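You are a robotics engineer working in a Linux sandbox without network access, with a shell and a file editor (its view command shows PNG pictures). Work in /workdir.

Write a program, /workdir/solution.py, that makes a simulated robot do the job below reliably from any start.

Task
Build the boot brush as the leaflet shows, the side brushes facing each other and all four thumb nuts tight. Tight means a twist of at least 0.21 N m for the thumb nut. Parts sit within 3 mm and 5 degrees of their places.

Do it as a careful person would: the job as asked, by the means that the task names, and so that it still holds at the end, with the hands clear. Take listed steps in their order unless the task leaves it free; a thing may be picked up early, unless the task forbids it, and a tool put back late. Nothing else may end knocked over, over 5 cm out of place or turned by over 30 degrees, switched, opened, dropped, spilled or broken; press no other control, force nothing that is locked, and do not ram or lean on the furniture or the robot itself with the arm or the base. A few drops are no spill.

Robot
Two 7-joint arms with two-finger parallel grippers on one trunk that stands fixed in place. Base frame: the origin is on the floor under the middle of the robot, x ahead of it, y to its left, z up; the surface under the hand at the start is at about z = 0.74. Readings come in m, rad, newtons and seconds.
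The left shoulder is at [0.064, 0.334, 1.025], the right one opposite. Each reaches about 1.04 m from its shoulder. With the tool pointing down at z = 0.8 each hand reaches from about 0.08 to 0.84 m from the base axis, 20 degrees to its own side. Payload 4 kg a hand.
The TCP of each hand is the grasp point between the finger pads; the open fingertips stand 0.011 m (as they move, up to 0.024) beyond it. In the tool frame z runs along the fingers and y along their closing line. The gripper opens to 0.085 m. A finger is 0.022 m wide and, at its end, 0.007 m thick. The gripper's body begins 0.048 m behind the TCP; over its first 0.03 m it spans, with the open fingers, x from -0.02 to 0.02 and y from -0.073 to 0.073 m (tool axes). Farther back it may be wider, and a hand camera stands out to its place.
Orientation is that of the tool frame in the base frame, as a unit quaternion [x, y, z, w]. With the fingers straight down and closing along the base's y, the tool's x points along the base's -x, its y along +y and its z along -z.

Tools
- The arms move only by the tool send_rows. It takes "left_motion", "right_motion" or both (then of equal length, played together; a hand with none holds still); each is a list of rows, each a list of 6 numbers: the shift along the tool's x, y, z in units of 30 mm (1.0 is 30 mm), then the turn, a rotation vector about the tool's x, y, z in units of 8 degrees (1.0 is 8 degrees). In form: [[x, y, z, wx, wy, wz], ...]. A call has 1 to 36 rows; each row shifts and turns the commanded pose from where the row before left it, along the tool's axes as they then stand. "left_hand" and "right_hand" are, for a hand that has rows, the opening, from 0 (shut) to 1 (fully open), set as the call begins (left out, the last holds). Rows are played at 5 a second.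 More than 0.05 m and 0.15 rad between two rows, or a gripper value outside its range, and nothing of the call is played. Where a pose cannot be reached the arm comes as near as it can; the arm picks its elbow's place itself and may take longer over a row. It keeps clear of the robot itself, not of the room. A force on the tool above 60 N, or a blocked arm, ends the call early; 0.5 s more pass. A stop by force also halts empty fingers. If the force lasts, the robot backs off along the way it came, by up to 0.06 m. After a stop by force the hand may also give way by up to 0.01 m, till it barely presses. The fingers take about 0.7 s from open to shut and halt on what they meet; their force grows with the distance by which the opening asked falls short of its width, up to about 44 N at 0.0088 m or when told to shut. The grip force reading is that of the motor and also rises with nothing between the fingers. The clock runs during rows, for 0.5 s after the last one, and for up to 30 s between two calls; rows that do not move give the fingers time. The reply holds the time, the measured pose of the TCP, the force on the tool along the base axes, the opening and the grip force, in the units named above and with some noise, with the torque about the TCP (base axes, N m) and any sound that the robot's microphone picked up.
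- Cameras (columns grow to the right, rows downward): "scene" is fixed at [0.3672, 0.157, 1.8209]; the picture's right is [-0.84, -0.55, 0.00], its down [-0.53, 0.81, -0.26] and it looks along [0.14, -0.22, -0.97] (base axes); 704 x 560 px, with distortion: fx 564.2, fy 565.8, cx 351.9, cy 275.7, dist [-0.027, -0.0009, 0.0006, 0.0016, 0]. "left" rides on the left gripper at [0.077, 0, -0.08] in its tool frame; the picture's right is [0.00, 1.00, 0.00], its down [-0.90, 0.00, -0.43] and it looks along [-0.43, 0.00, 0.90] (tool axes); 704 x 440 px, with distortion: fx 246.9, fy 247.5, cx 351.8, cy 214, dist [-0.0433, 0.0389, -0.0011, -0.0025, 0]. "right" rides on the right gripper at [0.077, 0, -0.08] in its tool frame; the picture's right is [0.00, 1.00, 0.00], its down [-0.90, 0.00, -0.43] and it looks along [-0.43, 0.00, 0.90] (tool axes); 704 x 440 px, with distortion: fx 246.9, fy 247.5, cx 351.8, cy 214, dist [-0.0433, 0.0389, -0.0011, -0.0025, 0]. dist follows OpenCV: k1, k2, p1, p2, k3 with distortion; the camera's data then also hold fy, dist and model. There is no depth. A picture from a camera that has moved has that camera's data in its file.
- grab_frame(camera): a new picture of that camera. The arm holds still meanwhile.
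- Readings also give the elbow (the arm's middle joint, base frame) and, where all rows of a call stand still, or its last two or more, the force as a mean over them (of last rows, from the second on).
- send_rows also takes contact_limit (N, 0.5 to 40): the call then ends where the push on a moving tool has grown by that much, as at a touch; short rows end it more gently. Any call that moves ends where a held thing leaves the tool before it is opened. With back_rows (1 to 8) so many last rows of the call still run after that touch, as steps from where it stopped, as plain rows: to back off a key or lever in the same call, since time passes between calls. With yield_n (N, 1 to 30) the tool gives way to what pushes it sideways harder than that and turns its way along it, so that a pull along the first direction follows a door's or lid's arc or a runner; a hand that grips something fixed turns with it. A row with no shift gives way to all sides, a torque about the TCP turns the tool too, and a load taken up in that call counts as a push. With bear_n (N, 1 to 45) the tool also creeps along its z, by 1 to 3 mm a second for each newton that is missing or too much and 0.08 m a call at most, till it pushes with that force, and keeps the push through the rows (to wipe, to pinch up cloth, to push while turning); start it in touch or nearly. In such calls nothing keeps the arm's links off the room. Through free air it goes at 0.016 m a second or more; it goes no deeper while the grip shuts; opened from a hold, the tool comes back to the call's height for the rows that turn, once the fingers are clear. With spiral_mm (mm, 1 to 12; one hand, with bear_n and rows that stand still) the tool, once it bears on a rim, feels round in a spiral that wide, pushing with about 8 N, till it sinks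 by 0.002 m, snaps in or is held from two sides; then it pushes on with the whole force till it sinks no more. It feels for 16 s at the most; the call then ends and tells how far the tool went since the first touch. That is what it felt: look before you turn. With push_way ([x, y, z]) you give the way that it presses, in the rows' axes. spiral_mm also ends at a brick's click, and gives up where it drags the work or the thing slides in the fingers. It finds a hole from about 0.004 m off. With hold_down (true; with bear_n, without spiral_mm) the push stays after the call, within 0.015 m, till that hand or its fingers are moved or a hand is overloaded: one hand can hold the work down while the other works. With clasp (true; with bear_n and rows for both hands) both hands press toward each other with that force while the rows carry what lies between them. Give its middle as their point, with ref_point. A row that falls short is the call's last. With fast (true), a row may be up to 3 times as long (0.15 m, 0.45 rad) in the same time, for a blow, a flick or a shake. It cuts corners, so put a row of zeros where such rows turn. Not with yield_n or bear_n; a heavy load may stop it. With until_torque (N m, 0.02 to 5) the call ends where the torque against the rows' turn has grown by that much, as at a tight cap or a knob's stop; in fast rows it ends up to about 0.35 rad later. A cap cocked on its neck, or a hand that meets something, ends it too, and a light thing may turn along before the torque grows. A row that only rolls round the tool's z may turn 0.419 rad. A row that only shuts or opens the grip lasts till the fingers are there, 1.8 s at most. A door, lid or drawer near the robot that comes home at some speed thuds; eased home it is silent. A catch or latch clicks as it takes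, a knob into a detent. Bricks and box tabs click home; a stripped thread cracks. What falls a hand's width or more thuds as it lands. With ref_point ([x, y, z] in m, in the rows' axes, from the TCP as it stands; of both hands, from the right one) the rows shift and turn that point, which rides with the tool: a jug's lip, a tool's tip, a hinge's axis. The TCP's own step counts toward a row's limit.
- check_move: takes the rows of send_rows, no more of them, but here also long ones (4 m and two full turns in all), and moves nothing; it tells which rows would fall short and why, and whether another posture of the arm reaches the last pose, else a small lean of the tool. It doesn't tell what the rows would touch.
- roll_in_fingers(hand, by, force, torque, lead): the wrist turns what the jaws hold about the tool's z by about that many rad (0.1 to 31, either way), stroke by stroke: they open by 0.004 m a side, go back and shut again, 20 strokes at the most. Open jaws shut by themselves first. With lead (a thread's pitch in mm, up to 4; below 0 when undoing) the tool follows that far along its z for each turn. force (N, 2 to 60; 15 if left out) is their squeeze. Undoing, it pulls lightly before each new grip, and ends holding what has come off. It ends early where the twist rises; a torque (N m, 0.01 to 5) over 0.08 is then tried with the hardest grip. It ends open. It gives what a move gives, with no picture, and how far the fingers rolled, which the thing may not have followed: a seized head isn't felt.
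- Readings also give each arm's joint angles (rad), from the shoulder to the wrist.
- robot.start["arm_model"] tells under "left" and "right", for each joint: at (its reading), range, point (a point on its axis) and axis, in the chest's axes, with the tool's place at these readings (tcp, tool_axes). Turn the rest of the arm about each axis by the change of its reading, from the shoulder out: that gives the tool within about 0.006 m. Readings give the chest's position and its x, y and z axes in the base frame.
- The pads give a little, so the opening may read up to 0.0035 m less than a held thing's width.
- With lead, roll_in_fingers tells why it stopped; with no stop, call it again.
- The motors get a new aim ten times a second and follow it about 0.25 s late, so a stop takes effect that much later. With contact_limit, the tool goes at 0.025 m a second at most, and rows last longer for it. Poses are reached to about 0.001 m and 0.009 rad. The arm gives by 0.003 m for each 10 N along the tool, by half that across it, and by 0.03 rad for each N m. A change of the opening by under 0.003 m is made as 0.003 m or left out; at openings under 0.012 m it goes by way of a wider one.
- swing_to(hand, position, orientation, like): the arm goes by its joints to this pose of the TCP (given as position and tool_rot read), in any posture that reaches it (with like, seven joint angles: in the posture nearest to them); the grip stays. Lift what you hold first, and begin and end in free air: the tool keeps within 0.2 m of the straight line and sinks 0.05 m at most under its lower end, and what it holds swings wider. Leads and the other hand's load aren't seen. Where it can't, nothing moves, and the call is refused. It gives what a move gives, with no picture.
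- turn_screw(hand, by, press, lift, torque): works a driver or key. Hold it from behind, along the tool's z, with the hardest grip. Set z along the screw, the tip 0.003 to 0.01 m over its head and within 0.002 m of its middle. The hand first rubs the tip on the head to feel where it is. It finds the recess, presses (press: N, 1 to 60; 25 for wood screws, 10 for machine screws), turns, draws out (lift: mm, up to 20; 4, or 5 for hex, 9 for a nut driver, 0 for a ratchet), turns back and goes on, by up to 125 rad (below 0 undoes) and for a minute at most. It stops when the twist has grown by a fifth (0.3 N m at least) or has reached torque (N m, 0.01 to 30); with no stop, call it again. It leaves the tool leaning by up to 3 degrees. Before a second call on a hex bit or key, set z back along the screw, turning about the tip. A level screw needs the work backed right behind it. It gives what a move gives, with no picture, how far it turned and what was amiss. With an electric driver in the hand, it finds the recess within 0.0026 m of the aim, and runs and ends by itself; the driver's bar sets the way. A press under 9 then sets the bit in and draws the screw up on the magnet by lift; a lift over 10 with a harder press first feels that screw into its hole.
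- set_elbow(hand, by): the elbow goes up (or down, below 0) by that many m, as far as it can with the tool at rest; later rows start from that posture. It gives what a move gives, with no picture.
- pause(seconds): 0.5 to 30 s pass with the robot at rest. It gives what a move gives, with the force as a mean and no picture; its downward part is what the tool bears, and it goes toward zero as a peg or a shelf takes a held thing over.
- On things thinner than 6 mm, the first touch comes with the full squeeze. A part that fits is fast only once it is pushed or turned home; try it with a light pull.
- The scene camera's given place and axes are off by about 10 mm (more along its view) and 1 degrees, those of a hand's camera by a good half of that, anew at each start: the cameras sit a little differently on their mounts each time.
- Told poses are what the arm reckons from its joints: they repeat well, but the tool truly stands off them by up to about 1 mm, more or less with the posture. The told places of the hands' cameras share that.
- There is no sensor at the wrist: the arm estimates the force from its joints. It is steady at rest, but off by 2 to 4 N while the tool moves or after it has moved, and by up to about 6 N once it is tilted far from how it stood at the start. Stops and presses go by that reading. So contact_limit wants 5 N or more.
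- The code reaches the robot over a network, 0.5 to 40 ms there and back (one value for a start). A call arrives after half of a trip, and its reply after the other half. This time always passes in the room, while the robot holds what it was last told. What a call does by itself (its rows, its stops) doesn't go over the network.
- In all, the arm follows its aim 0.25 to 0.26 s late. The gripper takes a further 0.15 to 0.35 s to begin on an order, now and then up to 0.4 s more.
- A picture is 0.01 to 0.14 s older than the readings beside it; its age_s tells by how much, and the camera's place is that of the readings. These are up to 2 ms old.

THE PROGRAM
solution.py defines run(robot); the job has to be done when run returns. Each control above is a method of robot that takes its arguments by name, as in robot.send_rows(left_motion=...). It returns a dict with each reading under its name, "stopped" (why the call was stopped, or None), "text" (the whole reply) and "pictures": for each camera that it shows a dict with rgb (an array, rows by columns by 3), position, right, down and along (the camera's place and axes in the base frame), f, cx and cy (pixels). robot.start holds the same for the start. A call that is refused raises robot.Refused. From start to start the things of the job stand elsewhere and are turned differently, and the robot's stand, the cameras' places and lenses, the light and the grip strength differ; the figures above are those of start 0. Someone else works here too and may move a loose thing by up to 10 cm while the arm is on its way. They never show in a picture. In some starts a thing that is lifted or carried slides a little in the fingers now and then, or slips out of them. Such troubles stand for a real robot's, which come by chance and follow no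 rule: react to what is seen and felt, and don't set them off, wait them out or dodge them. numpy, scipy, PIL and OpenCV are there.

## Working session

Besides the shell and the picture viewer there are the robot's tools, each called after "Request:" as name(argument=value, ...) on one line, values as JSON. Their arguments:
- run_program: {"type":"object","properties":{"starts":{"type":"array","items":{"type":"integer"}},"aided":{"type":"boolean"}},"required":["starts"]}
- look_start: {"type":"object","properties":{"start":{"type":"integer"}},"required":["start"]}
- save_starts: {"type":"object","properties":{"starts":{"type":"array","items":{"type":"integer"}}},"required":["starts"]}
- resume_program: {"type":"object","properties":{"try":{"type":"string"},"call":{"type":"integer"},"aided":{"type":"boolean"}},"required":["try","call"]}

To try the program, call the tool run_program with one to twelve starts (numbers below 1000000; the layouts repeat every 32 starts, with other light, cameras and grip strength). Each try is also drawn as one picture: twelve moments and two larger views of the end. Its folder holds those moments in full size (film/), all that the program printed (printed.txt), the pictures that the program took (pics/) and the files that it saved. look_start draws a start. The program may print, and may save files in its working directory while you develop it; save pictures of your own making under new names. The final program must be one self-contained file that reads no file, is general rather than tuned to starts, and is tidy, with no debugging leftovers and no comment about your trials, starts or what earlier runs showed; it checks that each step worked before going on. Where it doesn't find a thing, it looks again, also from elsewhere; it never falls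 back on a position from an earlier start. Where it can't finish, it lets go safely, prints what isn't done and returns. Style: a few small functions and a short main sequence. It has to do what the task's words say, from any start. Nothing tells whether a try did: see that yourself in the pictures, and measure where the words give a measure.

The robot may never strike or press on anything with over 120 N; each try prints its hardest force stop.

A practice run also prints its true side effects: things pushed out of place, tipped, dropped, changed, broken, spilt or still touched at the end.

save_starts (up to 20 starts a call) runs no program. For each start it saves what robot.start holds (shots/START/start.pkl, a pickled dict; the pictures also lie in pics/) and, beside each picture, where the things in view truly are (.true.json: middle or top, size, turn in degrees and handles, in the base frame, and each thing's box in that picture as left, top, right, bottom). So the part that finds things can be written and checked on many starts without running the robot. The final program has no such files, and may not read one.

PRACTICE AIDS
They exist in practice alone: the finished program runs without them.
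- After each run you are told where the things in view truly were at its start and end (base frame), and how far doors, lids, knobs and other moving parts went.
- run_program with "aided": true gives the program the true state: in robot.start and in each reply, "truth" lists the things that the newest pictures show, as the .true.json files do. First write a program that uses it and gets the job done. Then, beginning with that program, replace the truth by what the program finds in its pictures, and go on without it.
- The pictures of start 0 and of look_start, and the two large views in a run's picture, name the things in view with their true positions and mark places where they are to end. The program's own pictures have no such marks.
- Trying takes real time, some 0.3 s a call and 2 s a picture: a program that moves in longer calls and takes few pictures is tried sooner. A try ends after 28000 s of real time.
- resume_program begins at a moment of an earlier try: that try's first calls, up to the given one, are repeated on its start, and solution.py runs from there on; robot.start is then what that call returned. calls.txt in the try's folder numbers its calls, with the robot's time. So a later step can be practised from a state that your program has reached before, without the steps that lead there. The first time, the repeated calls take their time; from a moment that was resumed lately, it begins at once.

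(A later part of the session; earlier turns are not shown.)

```bash
cd /workdir; ls runs/028_start298 runs/028_start298/pics | head -80; cut -c1-260 runs/028_start298/log.txt | head -90
```

```text
runs/028_start298:
calls.txt
film
film.png
log.txt
pics
printed.txt
solution.py
views.pkl

runs/028_start298/pics:
000_left.json
000_left.png
000_right.json
000_right.png
000_scene.json
000_scene.png
006_left.json
006_left.png
009_left.json
009_left.png
013_right.json
013_right.png
015_right.json
015_right.png
018_right.json
018_right.png
020_right.json
020_right.png
023_right.json
023_right.png
025_right.json
025_right.png
028_right.json
028_right.png
030_right.json
030_right.png
035_left.json
035_left.png
037_left.json
037_left.png
040_left.json
040_left.png
042_left.json
042_left.png
045_left.json
045_left.png
047_left.json
047_left.png
053_right.json
053_right.png
064_left.json
064_left.png
068_right.json
068_right.png
078_left.json
078_left.png
082_right.json
082_right.png
092_left.json
092_left.png
096_right.json
096_right.png
106_left.json
106_left.png
110_right.json
110_right.png
119_left.json
119_left.png
123_right.json
123_right.png
132_left.json
132_left.png
136_right.json
136_right.png
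145_left.json
145_left.png
150_right.json
150_right.png
159_left.json
    #1 t6 l 28  p[ 480.   529.8 1050.7] w85.3 F[ 0.2 -1.5  0.1]     
    #2 t12 r 28  p[ 480.2 -530.2 1050.5] w85.3 F[ 1.4 -1.  -0.3]     
    #3 t15 l 10 {'left_hand': 1.0} p[ 499.5  300.3 1029.2] w85.3 F[0.4 0.7 0.3]     
    #5 t17 l 9 {'left_hand': 1.0} p[ 700.2  299.5 1030.1] w85.3 F[-1.6 -0.3 -0.1]     
    #7 t20 l 12  p[ 478.7  529.3 1049.1] w85.3 F[ 0.5 -0.4  0.8]     
    #8 t23 r 10 {'right_hand': 1.0} p[ 499.9 -299.3 1030. ] w85.3 F[ 0.3 -0.8  0.4]     
    #10 t26 r 9 {'right_hand': 1.0} p[ 700.4 -300.1 1029.8] w85.3 F[-0.5  0.7  0.7]     
  place_base [v3 cpu1.5] True edges None 
    #12 t34 r 29  p[589.9 -30.7 939.7] w85.3 F[-0.5  0.3  0. ]     
    #14 t36 r 7  p[620.   88.7 909.5] w85.3 F[ 0.8 -1.3 -0.8]     
    #16 t40 r 15  p[620.5  89.  909.4] w85.3 F[ 0.2 -1.   0. ]     
    #18 t44 r 15  p[619.5  88.6 909.5] w85.3 F[ 1.2 -1.1 -0.1]     
    #20 t47 r 15  p[620.4  89.4 909.5] w85.3 F[ 0.4 -2.5  0.3]     
    #22 t50 r 7  p[589.1 -31.2 940. ] w85.3 F[1.4 0.6 0.9]     
  calibrate [v9 cpu11.3] right [-0.35  6.22  4.71] [-0.15 -0.06 -0.43] base [630.77 107.26 740.  ] h89.24 s0.00
    #24 t64 r 18  p[ 479.2 -530.8 1048.4] w85.3 F[ 1.   0.5 -1.2]     
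    #25 t69 l 25  p[601.4 209.5 939.2] w85.3 F[1.6 0.6 0.2]     
    #27 t71 l 7  p[631.6  88.6 909.6] w85.3 F[-0.5 -0.5  1.4]     
    #29 t75 l 15  p[629.9  89.4 910.8] w85.3 F[ 1.6 -0.8 -0.8]     
    #31 t79 l 15  p[630.4  88.7 909.4] w85.3 F[ 0.3 -0.5  1. ]     
    #33 t82 l 15  p[630.5  88.7 910.5] w85.3 F[ 0.5 -0.4  0.4]     
    #35 t85 l 7  p[601.2 209.  939.7] w85.3 F[ 0.1 -0.4  0. ]     
  calibrate [v15 cpu11.7] left [  0.22  -6.13 -13.32] [0.   0.2  0.09] base [630.7  106.36 740.  ] h89.35 s0.00
  survey [v15 cpu29.6] 
      base [630.7  106.36 740.  ] h89.35 s0.00
      side brush [566.01 256.45 741.41] h4.18 s6.00
      side brush [ 661.54 -157.75  741.41] h-6.53 s6.00
      sole brush [435.58 429.8  740.  ] h19.82 s0.00
      sole brush [578.17 385.44 740.  ] h16.38 s0.00
      sole brush [839.09 352.98 740.  ] h111.04 s0.00
      mud bar [681.64 368.07 740.  ] h93.71 s0.00
      thumb nut [ 521.64 -121.65  740.  ] h0.00 s0.00
      thumb nut [ 540.09 -400.16  740.  ] h0.00 s0.00
      thumb nut [ 579.03 -319.73  740.  ] h0.00 s0.00
      thumb nut [ 481.78 -176.27  740.  ] h0.00 s0.00
      spacer [386.45  -4.79 740.  ] h0.00 s0.00
      spacer [424.  -62.8 740. ] h0.00 s0.00
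      spacer [ 509.49 -288.71  740.  ] h0.00 s0.00
      spacer [ 677.15 -299.79  740.  ] h0.00 s0.00 missing [] foreign 24717
    #37 t104 l 16  p[ 478.5  529.8 1050.1] w85.3 F[ 1.  -1.3  0.1]     
    #38 t109 r 22 {'right_hand': 0.282} p[592.9 107.  877.2] w23.5 F[ 0.6 -1.7  1.5]     
    #39 t110 r 2 {'right_hand': 0.282} p[594.6 106.1 881.1] w23.5 F[ 1.5 -0.2  1. ]     
  place_base [v16 cpu0.5] True edges 0.9 [ 0.56 -0.42  0.  ] [ 0.    0.   -0.14]
    #41 t116 r 4 {'contact_limit': 10} p[594.8 106.5 781.8] w23.5 F[ 2.   0.1 -0.2]     
    #42 t118 r 5 {'right_hand': 0.0} p[594.6 106.6 781.9] w8.1 F[1.2 0.  0.4]     
    #43 t120 r 11  p[579.3 108.6 783.8] w8.1 F[21.4 -8.3  0.5]     
    #44 t123 r 5 {'right_hand': 0.282} p[579.4 108.6 783.9] w23.5 F[ 0.  -0.5  0.4]     
    #45 t124 r 4  p[562.8 120.1 880.1] w23.5 F[ 2.  -1.3  0.3]     
    #46 t129 r 22  p[ 479.5 -529.8 1050.8] w23.5 F[-0.2  0.  -0.8]     
    #47 t135 l 26 {'left_hand': 1.0} p[567.9  94.7 938.6] w85.3 F[0.4 0.9 1.1]     
  place_base [v17 cpu2.4] True edges 0.33 [-10.47 -20.23   0.  ] [0.   0.   0.39]
  draw_base_near [v17 cpu3.7] [616.52 109.37 740.  ] h89.73 s0.00
    #49 t143 l 26  p[ 481.8  531.1 1049.8] w85.3 F[ 0.4 -1.5  0.9]     
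    #50 t148 r 22 {'right_hand': 0.282} p[580.1 109.4 880.2] w23.5 F[ 0.4 -0.7 -0.2]     
  place_base [v18 cpu0.4] True edges 0.9 [ 0.94 -0.72  0.  ] [ 0.    0.   -0.11]
    #52 t153 r 4 {'contact_limit': 10} p[580.4 109.1 782.3] w23.5 F[ 1.2 -1.7  0.4]     
    #53 t156 r 5 {'right_hand': 0.0} p[580.  109.6 782.4] w8.1 F[0.  0.3 1.1]     
    #54 t157 r 7  p[579.4 110.2 782.3] w8.1 F[ 14.8 -17.7   2.7]     
    #55 t160 r 5 {'right_hand': 0.282} p[579.  110.5 782.4] w23.5 F[ 0.6 -1.3  1.1]     
    #56 t161 r 4  p[564.8 124.7 880.6] w23.5 F[ 1.  -0.1  0.2]     
    #57 t166 r 22  p[ 479.3 -531.  1047.8] w23.5 F[0.9 0.  1.2]     
    #58 t172 l 26 {'left_hand': 1.0} p[571.5 100.9 938.1] w85.3 F[-0.3  0.5  0.7]     
  place_base [v19 cpu2.2] True edges 0.3 [-16.73 -16.85   0.  ] [0.   0.   0.01]
  draw_base_near [v19 cpu3.4] [616.22 109.64 740.  ] h89.74 s0.00
    #60 t180 l 26  p[ 479.7  530.3 1050.5] w85.3 F[ 0.2 -2.   1.1]     
    #61 t185 r 22 {'right_hand': 0.282} p[580.7 109.6 879.8] w23.5 F[ 0.  -0.6 -0.6]     
  place_base [v20 cpu0.4] True edges 0.88 [ 0.62 -0.83  0.  ] [ 0.    0.   -0.11]
    #63 t190 r 4 {'contact_limit': 10} p[580.5 109.5 781.7] w23.5 F[1.4 0.9 0.6]     
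    #64 t192 r 5 {'right_hand': 0.0} p[580.3 109.8 781.8] w8.1 F[0.5 1.5 0.8]     
    #65 t195 r 8  p[579.6 110.5 781.5] w8.1 F[ 16.  -16.1   0.8]     
    #66 t197 r 5 {'right_hand': 0.282} p[579.4 110.7 781.5] w23.5 F[ 0.2 -0.1  0.9]     
    #67 t199 r 4  p[564.6 125.4 882.2] w23.5 F[ 1.4  0.1 -0.6]     
    #68 t204 r 22  p[ 478.8 -529.9 1050.4] w23.5 F[ 1.3 -0.4  0.4]     
    #69 t209 l 26 {'left_hand': 1.0} p[570.  100.9 939.5] w85.3 F[0.3 1.8 0.5]     
  place_base [v21 cpu2.3] True edges 0.33 [-16.99 -17.55   0.  ] [0.   0.   0.02]
  draw_base_near [v21 cpu3.5] [616.63 109.64 740.  ] h89.76 s0.00
    #71 t218 l 26  p[ 477.9  530.8 1048.8] w85.3 F[-0.1 -2.1  0.7]     
    #72 t223 r 22 {'right_hand': 0.282} p[581.1 110.8 882.7] w23.5 F[ 0.7 -1.2 -2. ]     
  place_base [v22 cpu0.4] True edges 0.91 [ 0.81 -0.54  0.  ] [ 0.    0.   -0.13]
    #74 t228 r 4 {'contact_limit': 10} p[580.6 109.6 782. ] w23.5 F[ 0.5 -2.7 -0.5]     
    #75 t230 r 5 {'right_hand': 0.0} p[580.3 109.9 782.2] w8.1 F[-1.  -2.1  0.1]     
    #76 t232 r 7  p[579.5 110.4 781.9] w8.1 F[ 15.2 -16.2   1.2]     
    #77 t234 r 5 {'right_hand': 0.282} p[579.6 110.3 781.9] w24.0 F[-0.1 -1.7  1.3]     
    #78 t236 r 4  p[565.2 124.9 881.1] w23.5 F[1.3 0.8 1.1]     
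    #79 t240 r 22  p[ 481.1 -530.1 1050. ] w23.5 F[-0.6  0.1  1.6]     
    #80 t246 l 26 {'left_hand': 1.0} p[570.  100.3 939.2] w85.3 F[ 0.4  0.5 -0.2]     
  place_base [v23 cpu2.4] True edges 0.29 [-17.18 -17.     0.  ] [ 0.    0.   -0.02]
  draw_base_near [v23 cpu3.6] [616.48 109.46 740.  ] h89.74 s0.00
    #82 t255 l 26  p[ 480.6  530.5 1049.5] w85.3 F[ 0.5 -1.5  0.5]     
    #83 t260 r 22 {'right_hand': 0.282} p[578.9 110.1 879.5] w23.5 F[ 2.4 -0.6 -1.2]     
```

```bash
cd /workdir; cat dev/src/10_geometry.py dev/src/40_arm.py
```

```text
"""Builds the boot brush as its leaflet shows: sole brushes, mud bar, spacers, side brushes, thumb nuts.

Things are found by fitting their shapes to the hand cameras' pictures, after each camera has been
calibrated on the base plate. Poses are 4 x 4 matrices in metres; shapes are written in millimetres.
"""
from copy import copy
from dataclasses import dataclass, replace
from functools import lru_cache
from itertools import chain, islice, product

import cv2
import numpy as np
from scipy.ndimage import gaussian_filter
from scipy.spatial.transform import Rotation

MM = 0.001
DEG = np.pi / 180
TABLE = 0.74
inv = np.linalg.inv
norm = np.linalg.norm


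class Setback(Exception):
    """A step did not work; it may be tried again after a new look."""


# ---------------------------------------------------------------- geometry

def pose(position=(0, 0, 0), turn=(0, 0, 0)):
    """The pose with this position and this rotation vector."""
    matrix = np.eye(4)
    matrix[:3, :3] = cv2.Rodrigues(np.array(turn, float))[0]
    matrix[:3, 3] = position
    return matrix


def spin(angle):
    return pose(turn=(0, 0, angle))


def raised(frame, height):
    return pose((0, 0, height)) @ frame


def turn_of(frame):
    return Rotation.from_matrix(frame[:3, :3]).as_rotvec()


def heading(frame):
    return np.arctan2(frame[1, 0], frame[0, 0])


def slant(frame):
    """How far the frame's z axis stands off the upward direction."""
    return np.arccos(np.clip(frame[2, 2], -1, 1))


def levelled(frame, z):
    return pose((*frame[:2, 3], z)) @ spin(heading(frame))


def is_near(frame, other, distance, angle):
    return norm(frame[:3, 3] - other[:3, 3]) < distance and norm(turn_of(inv(frame) @ other)) < angle


def wrap(angle):
    return (angle + np.pi) % (2 * np.pi) - np.pi


def apply(frame, points):
    return np.asarray(points) @ frame[:3, :3].T + frame[:3, 3]


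def unit(vectors):
    return vectors / np.maximum(norm(vectors, axis=-1, keepdims=True), 1e-12)


def lattice(low, high, pitch):
    """Points all through a box."""
    return np.array(list(product(*(np.linspace(a, b, int((b - a) / pitch) + 2) for a, b in zip(low, high)))))


def nudged(frame, step, pivot):
    """The frame after a shift and a turn (six numbers) along the axes of the pivot."""
    return pivot @ pose(step[:3], step[3:]) @ inv(pivot) @ frame


DOWN = pose(turn=(0, np.pi, 0))


# ---------------------------------------------------------------- arms

UPPER_ARM, FOREARM, WRIST_TO_TCP = 0.4208, 0.3144, 0.3095
REACH = 0.727
FULL_OPENING = 0.085
CARRY_LEVEL = TABLE + 116 * MM
PICK_GAP, PLACE_GAP = 8 * MM, 4 * MM
STILL = [0.0] * 6


def leaning(tools):
    """How far tools stand off the downward direction."""
    return np.arccos(np.clip(-tools[..., 2, 2], -1, 1))


def lean_of(tool):
    """The rotation vector that leans a tool from straight down to how it stands."""
    return unit(np.cross((0, 0, -1), tool[:3, 2])) * leaning(tool)


def yaw_of(tool):
    return heading(pose(turn=-lean_of(tool)) @ tool @ DOWN)


def tool_at(position, yaw, lean=(0, 0, 0)):
    return pose(position, lean) @ spin(yaw) @ DOWN


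class Hand:
    """One arm with its gripper and its camera."""

    def __init__(self, robot, side):
        self.robot, self.side, self.reading = robot, side, robot.start
        self.sign = 1 if side == "left" else -1
        point = robot.start["arm_model"][side]["point"]
        self.shoulder = np.add(robot.start["chest position"], (*point[0][:2], point[1][2]))
        self.mount = CAMERA
        self.load = None                                # the part that it holds, with its pose in the tool's frame
        self.lost = None                                # the part that it let slip, where it was held last
        self.skyline = np.full(GRID, CARRY_LEVEL)       # the heights at which it passes over everything

    def read(self, name):
        return np.array(self.reading[f"{self.side}_{name}"])

    @property
    def pose(self):
        return pose(self.read("position"), Rotation.from_quat(self.read("tool_rot")).as_rotvec())

    @property
    def width(self):
        return float(self.read("width"))

    def posture(self, tools):
        """For tool poses, with the elbow up: the wrist's distance from the shoulder, its bend and its roll."""
        along, across = tools[..., :3, 2], tools[..., :3, 0]
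        wrist = tools[..., :3, 3] - WRIST_TO_TCP * along - self.shoulder
        distance, outward = norm(wrist, axis=-1, keepdims=True), unit(wrist)
        upward = unit((0, 0, 1) - outward * outward[..., 2:])
        cosine = np.clip((distance ** 2 + FOREARM ** 2 - UPPER_ARM ** 2) / (2 * distance * FOREARM), -1, 1)
        forearm = outward * cosine - upward * np.sqrt(1 - cosine ** 2)
        roll = np.arctan2((forearm * np.cross(along, across)).sum(-1), (forearm * across).sum(-1))
        return distance[..., 0], np.arccos(np.clip((forearm * along).sum(-1), -1, 1)), -self.sign * roll

    def reaches(self, tools):
        """Which of these tool poses the arm takes with room left in its joints."""
        distance, bend, roll = self.posture(tools)
        ahead = tools[..., 0, 3] - WRIST_TO_TCP * tools[..., 0, 2]
        return ((0.32 < distance) & (distance < REACH) & (ahead > 0.27) & (0.4 < bend) & (bend < 1.85)
                & (-2.4 < roll) & (roll < 2.9) & (self.sign * tools[..., 1, 3] > -0.3))

    def strain(self, tools):
        """A small cost for tool poses near the ends of the arm's reach and of the wrist's roll."""
        distance, _, roll = self.posture(tools)
        return 8 * np.maximum(distance - 0.69, 0) + 0.02 * (roll - 0.3) ** 2

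    def within_reach(self, tool):
        """The tool pose, drawn in toward the shoulder on its level if it is too far."""
        wrist = tool[:3, 3] - WRIST_TO_TCP * tool[:3, 2] - self.shoulder
        excess = norm(wrist[:2]) - np.sqrt(max(REACH ** 2 - wrist[2] ** 2, 0.01))
        return pose((*(-max(excess, 0) * unit(wrist[:2])), 0)) @ tool

    def rolled(self, tool, roll):
        """The tool pose, turned about its own z to this angle of the last joint."""
        return tool @ spin(self.sign * (roll - self.posture(tool)[2]))

    def send(self, rows, width=None, **options):
        """Plays the rows and tells why they were stopped, if they were."""
        if width is not None:
            options[f"{self.side}_hand"] = float(np.clip(width / FULL_OPENING, 0, 1))
        for first in range(0, len(rows), 36):
            self.reading = self.robot.send_rows(**{f"{self.side}_motion": rows[first:first + 36]}, **options)
            if self.reading["stopped"]:
                break
        stopped = self.reading["stopped"]
        if self.load and stopped:
            self.reading = self.robot.pause(seconds=0.8)
        if self.load and self.width < 2 * MM:
            self.lost, self.load = carried(self.pose, [self.load])[0], None
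            raise Setback(f"the {self.lost.kind.name} slipped out of the fingers")
        return stopped

    def rows(self, waypoints, stride=40 * MM):
        """Rows that lead in straight lines from where the tool is through the waypoints."""
        rows, here = [], self.pose
        for target in waypoints:
            shift, turn = target[:3, 3] - here[:3, 3], turn_of(inv(here) @ target)
            count = int(max(1, np.ceil(norm(shift) / stride), np.ceil(norm(turn) / 0.14)))
            for _ in range(count):
                local = here[:3, :3].T @ shift / count
                rows.append([*map(float, local / (30 * MM)), *map(float, turn / count / (8 * DEG))])
                here = here @ pose(local, turn / count)
        return rows

    def move(self, *waypoints, stride=40 * MM, width=None, **options):
        return self.send(self.rows(waypoints, stride) + [STILL], width, **options)

    def grip(self, width):
        self.send([STILL] * 5, width)

    def headroom(self, tool):
        """How far the tool has to rise from this pose for the hand and its load to pass over everything."""
        points = hand_points(self.width if self.load else 0)
        if self.load:
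            points = np.r_[points, apply(self.load.pose, self.load.kind.corners)]
        points = apply(tool, points)
        return max((self.skyline[cells(points)] - points[:, 2]).max(), 0)

    def aloft(self, tool):
        return self.within_reach(raised(tool, self.headroom(tool)))

    def route(self, target):
        """Waypoints to the target: up, across with the wrist rolling the way that it can, and down."""
        ends = [self.aloft(self.pose), self.aloft(target)]
        wrists = [tool[:3, 3] - WRIST_TO_TCP * tool[:3, 2] for tool in ends]
        bearings = [np.arctan2(*(wrist - self.shoulder)[1::-1]) for wrist in wrists]
        expected = bearings[1] - bearings[0] - self.sign * (self.posture(ends[1])[2] - self.read("joint angles")[6])
        turn = expected + wrap(yaw_of(ends[1]) - yaw_of(ends[0]) - expected)
        leans = [lean_of(tool) for tool in ends]
        count = int(1 + max(norm(ends[1][:3, 3] - ends[0][:3, 3]) / (36 * MM), (abs(turn) + norm(leans[1] - leans[0])) / 0.135))
        across = []
        for share in np.arange(1, count) / count:
            tool = tool_at((0, 0, 0), yaw_of(ends[0]) + share * turn, leans[0] + share * (leans[1] - leans[0]))
            tool[:3, 3] = wrists[0] + share * (wrists[1] - wrists[0]) + WRIST_TO_TCP * tool[:3, 2]
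            tool[2, 3] = ends[0][2, 3] + share * (ends[1][2, 3] - ends[0][2, 3])
            across.append(self.aloft(tool))
        return [ends[0], *across, ends[1], target]

    def travel(self, target, width=None):
        """Goes to the target through free air."""
        for _ in range(2):
            beside = is_near(raised(self.pose, target[2, 3] - self.pose[2, 3]), target, 8 * MM, 5 * DEG)
            stopped = self.move(*([target] if beside else self.route(target)), stride=(25 if self.load else 40) * MM, width=width)
            if stopped:
                raise Setback(f"the {self.side} arm was stopped on its way: {stopped}")
            if is_near(self.pose, target, 4 * MM, 2 * DEG):
                return
        raise Setback(f"the {self.side} arm fell short of its goal")

    def settle(self, target):
        """Goes to a target close by, and again while it stands beside it, as the joints do not follow the smallest steps."""
        for _ in range(4):
            self.move(target)
            if norm(self.pose[:2, 3] - target[:2, 3]) < 0.5 * MM:
                break

    def rise(self):
        self.move(self.aloft(raised(self.pose, 20 * MM)))

    def park(self):
        """Goes aside, and into the posture with the elbow up that all plans reckon with."""
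        berth = self.rolled(tool_at((0.48, self.sign * 0.53, 1.05), 0), 0.3)
        if not is_near(self.pose, berth, 30 * MM, np.pi):
            self.move(*self.route(berth))
        joints = self.read("joint angles")
        if joints[1] < 0.1 or abs(joints[2]) > 1.5 or not is_near(self.pose, berth, 30 * MM, np.pi):
            self.reading = self.robot.swing_to(hand=self.side, position=berth[:3, 3].tolist(),
                                               orientation=Rotation.from_matrix(berth[:3, :3]).as_quat().tolist(),
                                               like=[self.sign * 0.45, 0.45, 0, 1.4, 0, 1.3, 0.3])

    def seize(self, kind, grip, tool, width, gap):
        """Shuts the fingers on the part that has this grip at this tool pose, or opens them again if it is not there."""
        self.grip(0)
        if abs(self.width - width) < 2.5 * MM:
            self.load = Thing(kind, pose((inv(self.pose) @ tool)[:3, 3] * (1, 0, 1)) @ inv(grip))
        else:
            self.grip(max(width, self.width) + 2 * gap)

    def release(self, gap=PLACE_GAP):
        self.load = None
        self.grip(self.width + 2 * gap)

    def look(self):
        return View(self, self.robot.grab_frame(camera=self.side)["pictures"][self.side])
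```

```bash
cd /workdir; cat dev/src/60_bench.py dev/src/50_plan.py
```

```text
# ---------------------------------------------------------------- the bench

LOOKOUTS = [(0.5, 0.3, 0), (0.7, 0.3, 25), (0.45, 0.05, 0), (0.62, 0.05, 25), (0.42, 0.55, 0), (0.65, 0.55, 25)]
TALL = TABLE + 0.28


class Bench:
    """The two hands, and what is known of the things on the table."""

    def __init__(self, robot):
        self.hands = [Hand(robot, "left"), Hand(robot, "right")]
        self.base = None
        self.fitted = {}                        # by the numbers of their seats: the parts, with their poses in the base's frame
        self.loose = []
        self.strays = []                        # parts that have to be found again, where they were known last
        self.table = np.zeros(GRID, bool)
        self.foreign = np.zeros(GRID, bool)     # where something stands that is no part of the job

    def things(self, but=None):
        return [self.base] + carried(self.base.pose, self.fitted.values()) + [thing for thing in self.loose if thing is not but]

    def heights(self, but=None):
        return np.where(self.foreign, np.float32(TALL), heights_of(self.things(but)))

    def missing(self):
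        """The kinds of which not all are accounted for, the most striking first."""
        known = [thing.kind for thing in self.things() + self.strays + [hand.load for hand in self.hands] if thing]
        return [kind for kind in (SIDE, SOLE, BLOCK if BAR in known else RACK, NUT, SPACER) if known.count(kind) < kind.count]

    def lift_out(self, part):
        """Takes a loose part off the list, and gives it; of the mud bar, its block stays."""
        self.loose.remove(part)
        if part.kind is not RACK:
            return part
        self.loose.append(Thing(BLOCK, part.pose))
        return Thing(BAR, part.pose)

    def other(self, hand):
        return self.hands[hand is self.hands[0]]

    def call(self, hand):
        """Makes room for this hand."""
        if self.base:
            hand.skyline = self.other(hand).skyline = widened(np.maximum(self.heights() + 8 * MM, CARRY_LEVEL), 40 * MM)
        self.other(hand).park()

    def views_from(self, lookouts):
        for hand in self.hands:
            self.call(hand)
            for x, y, lean in lookouts:
                hand.travel(tool_at((x, hand.sign * y, 1.03), np.pi, (0, -lean * DEG, 0)), FULL_OPENING)
                yield hand.look()

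    def views_round(self, place, height, rolls=(2.5, 1, -0.5, -2)):
        """Pictures of a place from all sides, by the hand that is nearer."""
        hand = min(self.hands, key=lambda hand: norm(hand.shoulder[:2] - place[:2]))
        self.call(hand)
        above = hand.within_reach(tool_at((max(place[0], 0.42), place[1], TABLE + height), 0))
        for roll in rolls:
            hand.travel(hand.aloft(hand.rolled(above, roll) @ pose((30 * MM, 0, 0))), FULL_OPENING)
            yield hand.look()

    def survey(self):
        """Finds the base, calibrates both cameras on it and then finds everything else."""
        views, self.loose = [], []
        self.hands[0].park()
        for lookouts in (LOOKOUTS[:2], LOOKOUTS[2:4], LOOKOUTS[4:]):
            views += self.views_from(lookouts)
            if any(map(self.place_base, views)):
                break
        else:
            raise Setback("the base is nowhere to be seen")
        for hand in self.hands[::-1]:
            views += self.calibrate(hand)
        for kind, view in product(self.missing(), views):
            self.discover(view, kind)
        self.map_table(views)
        self.search()
        return True

    def place_base(self, view):
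        """Finds the base in this picture: near where it was, else anywhere. Tells whether it is there."""
        shape, frame, edges = assembly(self.fitted.values()), None, 0
        if self.base:
            frame, edges = fit_nearby(view, shape, self.base.pose, product((0, -6 * MM, 6 * MM), repeat=2), None, self.loose)
        if edges < 0.65:
            frame = find_base(view, shape, [self.base.middle] if self.base else [])
        if frame is not None:
            self.base = Thing(BASE, levelled(frame, TABLE))
        return frame is not None

    def seek_base(self):
        if not any(map(self.place_base, chain(self.views_round(self.base.middle, 0.2), self.views_from(LOOKOUTS)))):
            raise Setback("the base is nowhere to be seen")

    def calibrate(self, hand):
        """Finds where the camera truly sits on the hand, from pictures of the base with the wrist rolled round."""
        self.call(hand)
        above = hand.within_reach(tool_at((*self.base.middle[:2], TABLE + 0.17), 0))
        aside = hand.within_reach(pose((-0.03, hand.sign * 0.12, 0.03)) @ above)
        views = []
        for tool, roll in [(aside, 2.5), (above, 2.5), (above, 1), (above, -0.5), (above, -2), (aside, -2)]:
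            hand.travel(hand.rolled(tool, roll))
            views.append(hand.look())
        found = [(view, frame) for view, frame in zip(views, map(find_base, views)) if frame is not None]
        mount, frame, miss = fit_mount(*zip(*found)) if len(found) > 3 else (None, None, np.inf)
        if miss > 0.5:
            raise Setback(f"the {hand.side} camera could not be calibrated")
        hand.mount, self.base.pose = mount, frame
        return views

    def map_table(self, views):
        """Marks the bare table. What hides it from all sides and is no part of the job counts as tall."""
        places = np.c_[np.indices(GRID).reshape(2, -1).T * CELL + GRID_CORNER, np.full(np.prod(GRID), TABLE)]
        bare = opened(np.any([cv2.remap(view.without(), view.project(places).reshape(*GRID, 2).astype(np.float32), None,
                                        cv2.INTER_NEAREST) == BLUE for view in views], axis=0), 10 * MM)
        known = widened(heights_of(self.things()), 15 * MM) > TABLE + MM
        self.table = ~opened(~bare & ~known, 40 * MM)
        self.foreign = opened((outline_of(bare) > 0) & ~bare & ~known, 25 * MM)

    def discover(self, view, kind):
        """Adds the upright things of this kind that the picture shows and that are not known yet."""
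        for _ in range(kind.count):
            others = self.things() + view.load
            middles = blobs(view, view.without(others), kind, TABLE + kind.middle[2]) if kind in self.missing() else []
            sightings = (sight(view, kind, middle, all_headings(kind), others) for middle in middles
                         if norm(middle - view.camera[:2, 3]) < 0.4)
            found = next((sighting for sighting in sightings if sighting.sure), None)
            if not found:
                return
            self.loose.append(Thing(kind, found.pose))
            self.foreign &= widened(heights_of(self.loose[-1:]), 30 * MM) < TABLE + MM

    def observe(self, view):
        """Brings the things that stand on the table up to date with a picture."""
        for thing in [thing for thing in self.loose if thing.upright and thing.kind is not BAR]:
            others = self.things(but=thing) + view.load
            colour, seen, ground = likeness(view, view.without(others), thing.kind, thing.pose)
            if seen > 0.5 and norm(thing.middle[:2] - view.camera[:2, 3]) < 0.3:
                sighting = sight(view, thing.kind, thing.middle, [heading(thing.pose)], others, [thing.pose])
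                if sighting.sure:
                    thing.pose = sighting.pose
                elif colour < 0.35:
                    self.loose.remove(thing)
        for kind in self.missing():
            self.discover(view, kind)

    def traces(self, views):
        table = widened(np.uint8(self.foreign | ~self.table), 10 * MM) == 0
        return [Trace(view, self.things(), table) for view in views]

    def track_down(self, stray, place):
        """Looks round this place for a part that may lie anyhow, even on a seat. Tells whether it is found."""
        kind, views = stray.kind, list(self.views_round(place, 0.15 + 0.25 * stray.kind.size[0]))
        seats = {number: self.base.pose @ seat for number, (wanted, seat) in enumerate(SEATS)
                 if wanted is kind and number not in self.fitted and all(earlier in self.fitted for earlier in range(number)
                                                                         if SEATS[earlier][0] is not kind)}
        frame = locate(self.traces(views), kind, [stray.pose, *seats.values()], self.things())
        if frame is None:
            return False
        self.strays.remove(stray)
        for number, seat in seats.items():
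            if kind.coincides(frame, seat, 2.5 * MM, 4 * DEG):
                self.fitted[number] = Thing(*SEATS[number])
                return True
        self.loose.append(Thing(kind, frame))
        return True

    def search(self):
        """Looks from one place after another till everything is accounted for."""
        for stray in list(self.strays):
            self.track_down(stray, stray.middle)
        views = []
        for lookouts in (LOOKOUTS[:2], LOOKOUTS[2:4], LOOKOUTS[4:]):
            unseen = self.views_from(lookouts)
            while (self.missing() or self.strays) and (view := next(unseen, None)):
                self.observe(view)
                views.append(view)
        self.strays += [Thing(kind, np.eye(4)) for kind in self.missing() if kind not in (RACK, BLOCK)]
        for stray in list(self.strays):
            any(self.track_down(stray, place) for place in islice(likely_places(self.traces(views), stray.kind), 2))

    def free_places(self, kind):
        """Places on the table where a part has room all round, those near both shoulders first."""
        free = self.table & (self.heights() < TABLE + MM)
        room = cv2.distanceTransform(free.astype(np.uint8), cv2.DIST_L2, 5) * CELL - norm(kind.size[:2]) / 2
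        places = np.array(list(product(np.arange(0.36, 0.8, 0.02), np.arange(-0.6, 0.61, 0.02))))
        room = room[cells(places)]
        costs = norm(places - (0.4, 0), axis=1) - 4 * np.minimum(room, 40 * MM)
        return [places[k] for k in np.argsort(costs) if room[k] > 10 * MM]


# ---------------------------------------------------------------- planning

LEANS = np.array([-55, -45, -35, -25, -15, 0, 15, 25, 35, 45, 55]) * DEG
SLEWS = np.array([0, -8, 8, -16, 16]) * DEG
LIFT = 50 * MM
BACK = pose((0, 0, -100 * MM))


class Room:
    """The room that a hand has among the obstacles, which are given as a map of heights."""

    def __init__(self, heights):
        self.maps = [widened(heights, margin * MM) for margin in (2, 6, 12)]

    def tightness(self, tools, points):
        """For each tool pose: 0 with ample room, more the closer the points come to something, infinite if they touch."""
        if len(tools) > 200:
            return np.concatenate([self.tightness(half, points) for half in np.array_split(tools, 2)])
        placed = points @ tools[:, :3, :3].transpose(0, 2, 1) + tools[:, None, :3, 3]
        index = cells(placed)
        touch, close, near = ((placed[..., 2] < heights[index] + 1.5 * MM).any(1) for heights in self.maps)
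        return np.where(touch, np.inf, 0.5 * close + 0.15 * near)


@lru_cache
def upright_grips(kind):
    """The tool's poses, in a part's frame, in which the hand may take it as it stands and fit it, and what each costs."""
    own = widened(heights_of([Thing(kind, pose((0.5, 0, TABLE)))]), 0)
    grips, costs = [], []
    for offset, lean, flip in product(kind.grip_offsets, LEANS, (0, np.pi)):
        height = kind.tip_height * MM + 7 * MM * np.cos(lean) + 11 * MM * abs(np.sin(lean))
        grip = tool_at((offset * MM, np.mean(kind.sides) * MM, height), flip, (0, lean, 0))
        grip = grip @ pose((0, 0, 7 * MM - fingertip(kind.width)))
        points = apply(pose((0.5, 0, TABLE)) @ grip, hand_points(kind.width + 2 * PICK_GAP))
        if (points[:, 2] > own[cells(points)] + MM).all():
            grips.append(grip)
            costs.append(lean ** 2 + 0.3 * abs(lean) + 0.01 * abs(offset))
    return np.array(grips), np.array(costs)


def pads_on(axis, low, high):
    """Poses of the tool's axes, with their origin 7 mm short of the fingertips, all over a piece that is squeezed along this axis."""
    across, middle = 3 - axis, (low + high) / 2
    for angle, station in product(np.arange(32) * np.pi / 16, np.linspace(low[0] - 3 * MM, high[0] + 3 * MM, 7)):
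        frame = pose(turn=((axis - 1) * np.pi / 2, 0, 0)) @ pose(turn=(0, angle, 0))
        flush = (high - middle)[across] - abs(frame[across, [0, 2]]) @ (11 * MM, 7 * MM)
        for aside in [0] + [side * (flush - inset * MM) for side, inset in product((-1, 1), (-4, 0, 3, 9))]:
            yield pose((station, *middle[1:]) + aside * np.eye(3)[across]) @ frame


@lru_cache
def rough_grips(kind, bite):
    """All fair grips on one piece of a part: the tool's poses, their costs, which of them can stand it upright, and the width."""
    axis, (low, high) = bite[0], np.transpose(bite[1:]) * MM
    width = high[axis] - low[axis]
    face = lattice(*(np.where(np.arange(3) == axis, (low + high) / 2, end) for end in (low, high)), 2 * MM)
    ample = np.prod(np.minimum(np.delete(21 * MM / (high - low), axis), 1))
    grips, costs = [], []
    for pad in pads_on(axis, low, high):
        x, _, z = apply(inv(pad), face).T
        overlap = np.mean((abs(x) < 11 * MM) & (-23 * MM < z) & (z < 5 * MM)) / ample
        x, _, z = apply(inv(pad), kind.skin).T
        if overlap > 0.45 and (z > np.where(abs(x) < 24 * MM, -30 * MM, -50 * MM)).all():
            grips += [pad @ spin(flip) @ pose((0, 0, 7 * MM - fingertip(width))) for flip in (0, np.pi)]
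            costs += [2 * max(1 - overlap, 0) + 8 * norm(kind.middle - pad[:3, 3])] * 2
    grips = np.array(grips)
    lowest = (grips[:, 2, :3] @ hand_points(width).T).min(1) + grips[:, 2, 3]
    standing = (axis == 1) & (leaning(grips) < 57 * DEG) & (lowest > kind.corners[:, 2].min() + 2.5 * MM)
    return grips, costs + np.where(standing, leaning(grips) ** 2, 3.5), standing, width


def partner_grips(kind, grip, width):
    """The grips by which the other hand may take a part over from this grip and stand it upright, the best first."""
    def clear(others, points):
        placed = (points @ (inv(grip) @ others)[:, :3, :3].transpose(0, 2, 1) + (inv(grip) @ others)[:, None, :3, 3]).reshape(-1, 3)
        return np.all([solid.gaps(placed).reshape(len(others), -1).min(1) > 3.5 * MM for solid in solids], axis=0)

    solids = fingers(width) + fingers(width + 2 * PICK_GAP) + HAND_BODY
    grips, costs, standing, _ = rough_grips(kind, kind.bites[0])
    steep = standing & (leaning(grips) < 25 * DEG)
    others = np.array([spin(turn) @ other for other in grips[steep][costs[steep].argsort()]
                       for turn in ([0] if kind.period else [0, np.pi / 2])])
    others = others[clear(others, np.concatenate([solid.corners for solid in fingers(kind.width)]))]
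    points = np.r_[hand_points(kind.width), hand_points(kind.width + 2 * PICK_GAP)]
    return (other for other in others[:60] if clear(other[None], points)[0])


def best_tools(hand, tools, points, room, rise, extra=0):
    """From each row of tool poses: the one that suits this hand best, and what it costs."""
    turning = 3 - (tools[..., :3, :3] * hand.pose[:3, :3]).sum((-1, -2))
    costs = np.where(hand.reaches(tools) & hand.reaches(raised(tools, rise)), hand.strain(tools) + extra + 0.02 * turning, np.inf)
    costs[costs < np.inf] += room.tightness(tools[costs < np.inf], points)
    return tools[np.arange(len(tools)), costs.argmin(1)], costs.min(1)


@dataclass
class Plan:
    hand: Hand
    part: Thing
    grip: np.ndarray            # the tool in the part's frame
    pick: np.ndarray            # the tool as it takes the part
    width: float
    gap: float                  # between each open finger and the part
    cost: float
    goal: np.ndarray = None     # the part on its seat; None if it is only to be stood on the table

    @property
    def hover(self):
        """The tool before it goes down round the part, which it does along the pads' faces."""
        closing = self.pick[:3, 1]
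        return pose(LIFT * unit((0, 0, 1) - closing[2] * closing)) @ self.pick


def cheapest(plans):
    return min((plan for plan in plans if plan and plan.cost < np.inf), key=lambda plan: plan.cost, default=None)


def plan_seat(hand, kind, grips, room, goal):
    """For each grip: that one of the poses like the goal to which this hand brings the part best, and what it costs."""
    tools, costs = best_tools(hand, kind.alike(goal)[None] @ grips[:, None], hand_points(kind.width + 2 * PLACE_GAP), room,
                              (kind.entry + 11) * MM)
    return tools @ inv(grips), np.where(leaning(grips) < kind.most_lean * DEG, costs, np.inf)


def plan_upright(hand, part, room, goal):
    """The best way for this hand to take an upright part, and fit it if there is a goal. The closing fingers may turn it a little."""
    kind, (grips, costs) = part.kind, upright_grips(part.kind)
    slews = SLEWS if kind.period else SLEWS[:1]
    tips = grips @ pose((0, 0, fingertip(kind.width) - 7 * MM))
    slewed = np.array([[nudged(grip, (0, 0, 0, 0, 0, slew), pose(tip[:3, 3])) for slew in slews] for tip, grip in zip(tips, grips)])
    frames = kind.alike(part.pose)
    picks, taking = best_tools(hand, (frames[None, :, None] @ slewed[:, None]).reshape(len(grips), -1, 4, 4),
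                               hand_points(kind.width + 2 * PICK_GAP), room, LIFT, np.tile(6 * abs(slews), len(frames)))
    goals, placing = ([None] * len(grips), 0) if goal is None else plan_seat(hand, kind, grips, room, goal)
    return cheapest(Plan(hand, part, grip, pick, kind.width, PICK_GAP, cost, goal)
                    for grip, pick, cost, goal in zip(grips, picks, costs + taking + placing, goals))


def plan_rough(hand, part, room):
    """The best way for this hand to take a part, however it lies, at best so that it or the other hand can stand it upright."""
    kind, options = part.kind, []
    ways_up = [part.pose, kind.turned_over(part.pose)] if kind.reversible else [part.pose]
    for bite, gap in product(kind.bites, (PICK_GAP, PLACE_GAP)):
        grips, costs, standing, width = rough_grips(kind, bite)
        tools = np.concatenate([kind.alike(frame)[:12:2] if bite[0] == 1 else [frame] for frame in ways_up])[None] @ grips[:, None]
        lean, tilt = leaning(tools), abs(tools[..., 2, 1])
        extra = np.where((lean < 58 * DEG) & (tilt < 0.75), 1 + lean ** 2 + 3 * tilt + 1.5 * (gap < PICK_GAP), np.inf)
        points = np.r_[hand_points(width + 2 * gap), hand_points(width) - (0, 0, 2 * MM)]
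        picks, taking = best_tools(hand, tools, points[points[:, 2] > -130 * MM], room, LIFT, extra)
        options += [(Plan(hand, part, grip, pick, width, gap, cost), stands)
                    for grip, pick, cost, stands in zip(grips, picks, costs + taking, standing) if cost < np.inf]
    options.sort(key=lambda option: option[0].cost)
    options = [(plan, stands) for plan, stands in options[:30] + options[30::1 + len(options) // 30]
               if room.tightness(np.array([plan.pick, plan.hover]), hand_points(plan.width + 2 * plan.gap)).max() < np.inf]
    for plan, stands in options:
        if stands or next(partner_grips(kind, plan.grip, plan.width), None) is not None:
            return plan
    return cheapest(replace(plan, cost=plan.cost + 2) for plan, _ in options)


def plan_for(hand, part, room, goal=None):
    """The best way for this hand to take the part to the goal, or, without one, to stand it on the table; None if there is none."""
    plan = plan_upright(hand, part, room, goal) if part.upright else None
    return plan_rough(hand, part, room) if not plan and goal is None else plan


def plan_meeting(giver, taker):
    """The held part's pose in the air and the taker's grip on it, such that each hand comes from its own side; or None."""
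    kind, grip, options = giver.load.kind, inv(giver.load.pose), []
    for rank, other in enumerate(islice(partner_grips(kind, grip, giver.width), 30)):
        across = Rotation.align_vectors([(0, -giver.sign, 0)], [unit(grip[:3, 2] - other[:3, 2])])[0].as_rotvec()
        frames = np.array([pose((x, 0, 0.92), (0, angle, 0)) @ pose(turn=across) @ pose(-kind.middle)
                           for x, angle in product((0.5, 0.6), np.arange(24) * np.pi / 12)])
        costs = 0.02 * rank
        for hand, tools in ((giver, frames @ grip), (taker, frames @ other)):
            costs = costs + np.where(hand.reaches(tools) & hand.reaches(tools @ BACK), hand.strain(tools) + tools[:, 2, 2], np.inf)
        options.append((costs.min(), frames[costs.argmin()], other))
    cost, frame, other = min(options, key=lambda option: option[0], default=(np.inf, None, None))
    return (raised(frame, max(giver.headroom(frame @ grip), taker.headroom(frame @ other))), other) if cost < np.inf else None
```

View /workdir/runs/028_start298/film.png

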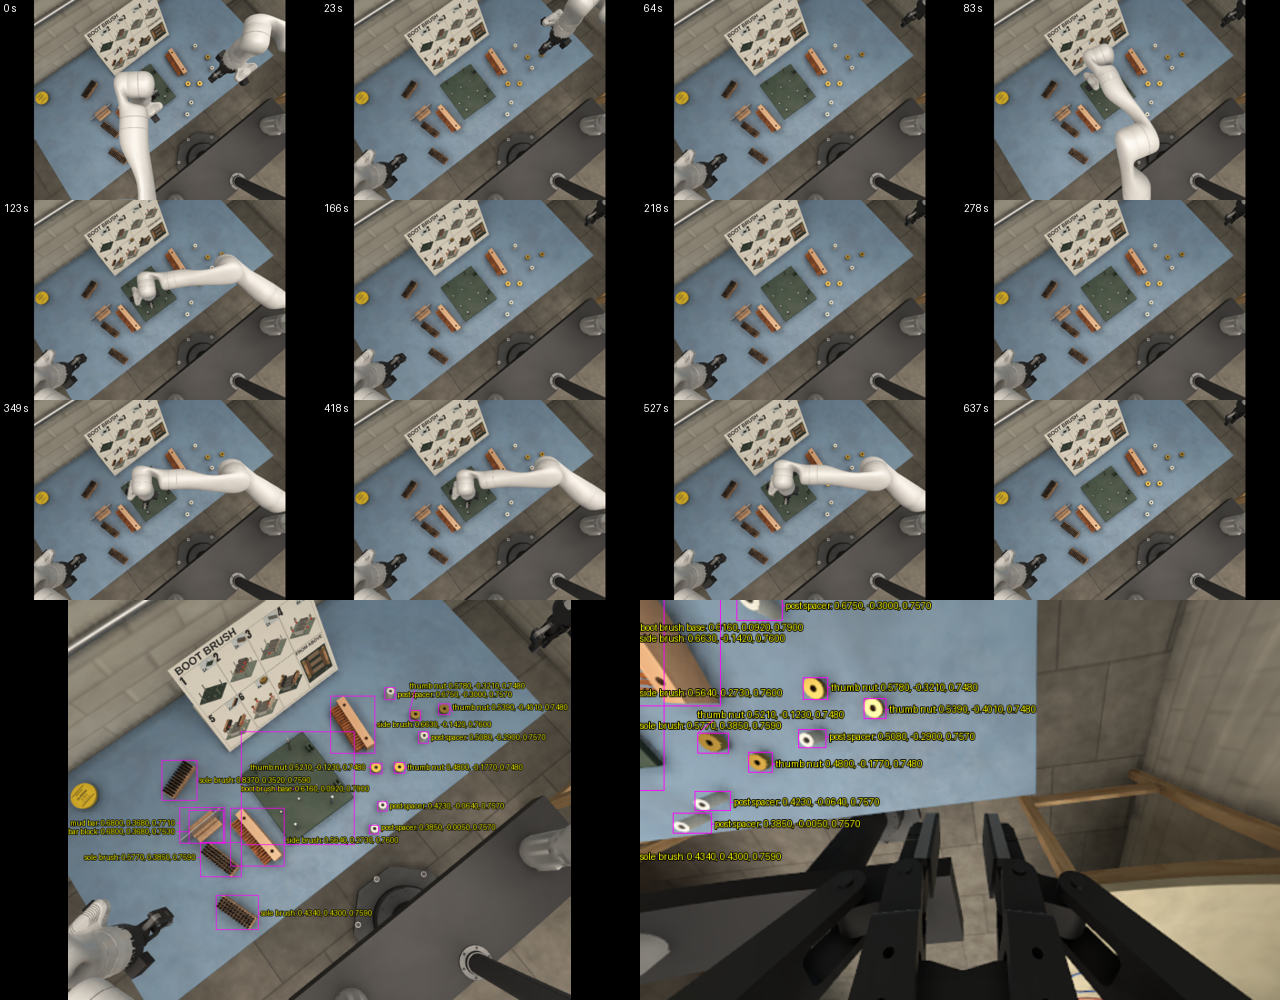

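```bash
cd /workdir; sed -n 36,60p runs/028_start298/calls.txt | cut -c1-400; cat runs/028_start298/printed.txt | tail -30 | cut -c1-250
```

```text
36 84.7 s grab_frame
37 103.5 s send_rows
38 109.4 s send_rows
39 110.3 s send_rows
40 110.4 s grab_frame
41 115.7 s send_rows
42 117.6 s send_rows
43 120.3 s send_rows
44 122.6 s send_rows
45 123.9 s send_rows
46 128.9 s send_rows
47 134.6 s send_rows
48 134.6 s grab_frame
49 143.2 s send_rows
50 148.2 s send_rows
51 148.2 s grab_frame
52 153.4 s send_rows
53 155.5 s send_rows
54 157.4 s send_rows
55 159.7 s send_rows
56 161.1 s send_rows
57 166.0 s send_rows
58 171.7 s send_rows
59 171.7 s grab_frame
60 180.2 s send_rows
```

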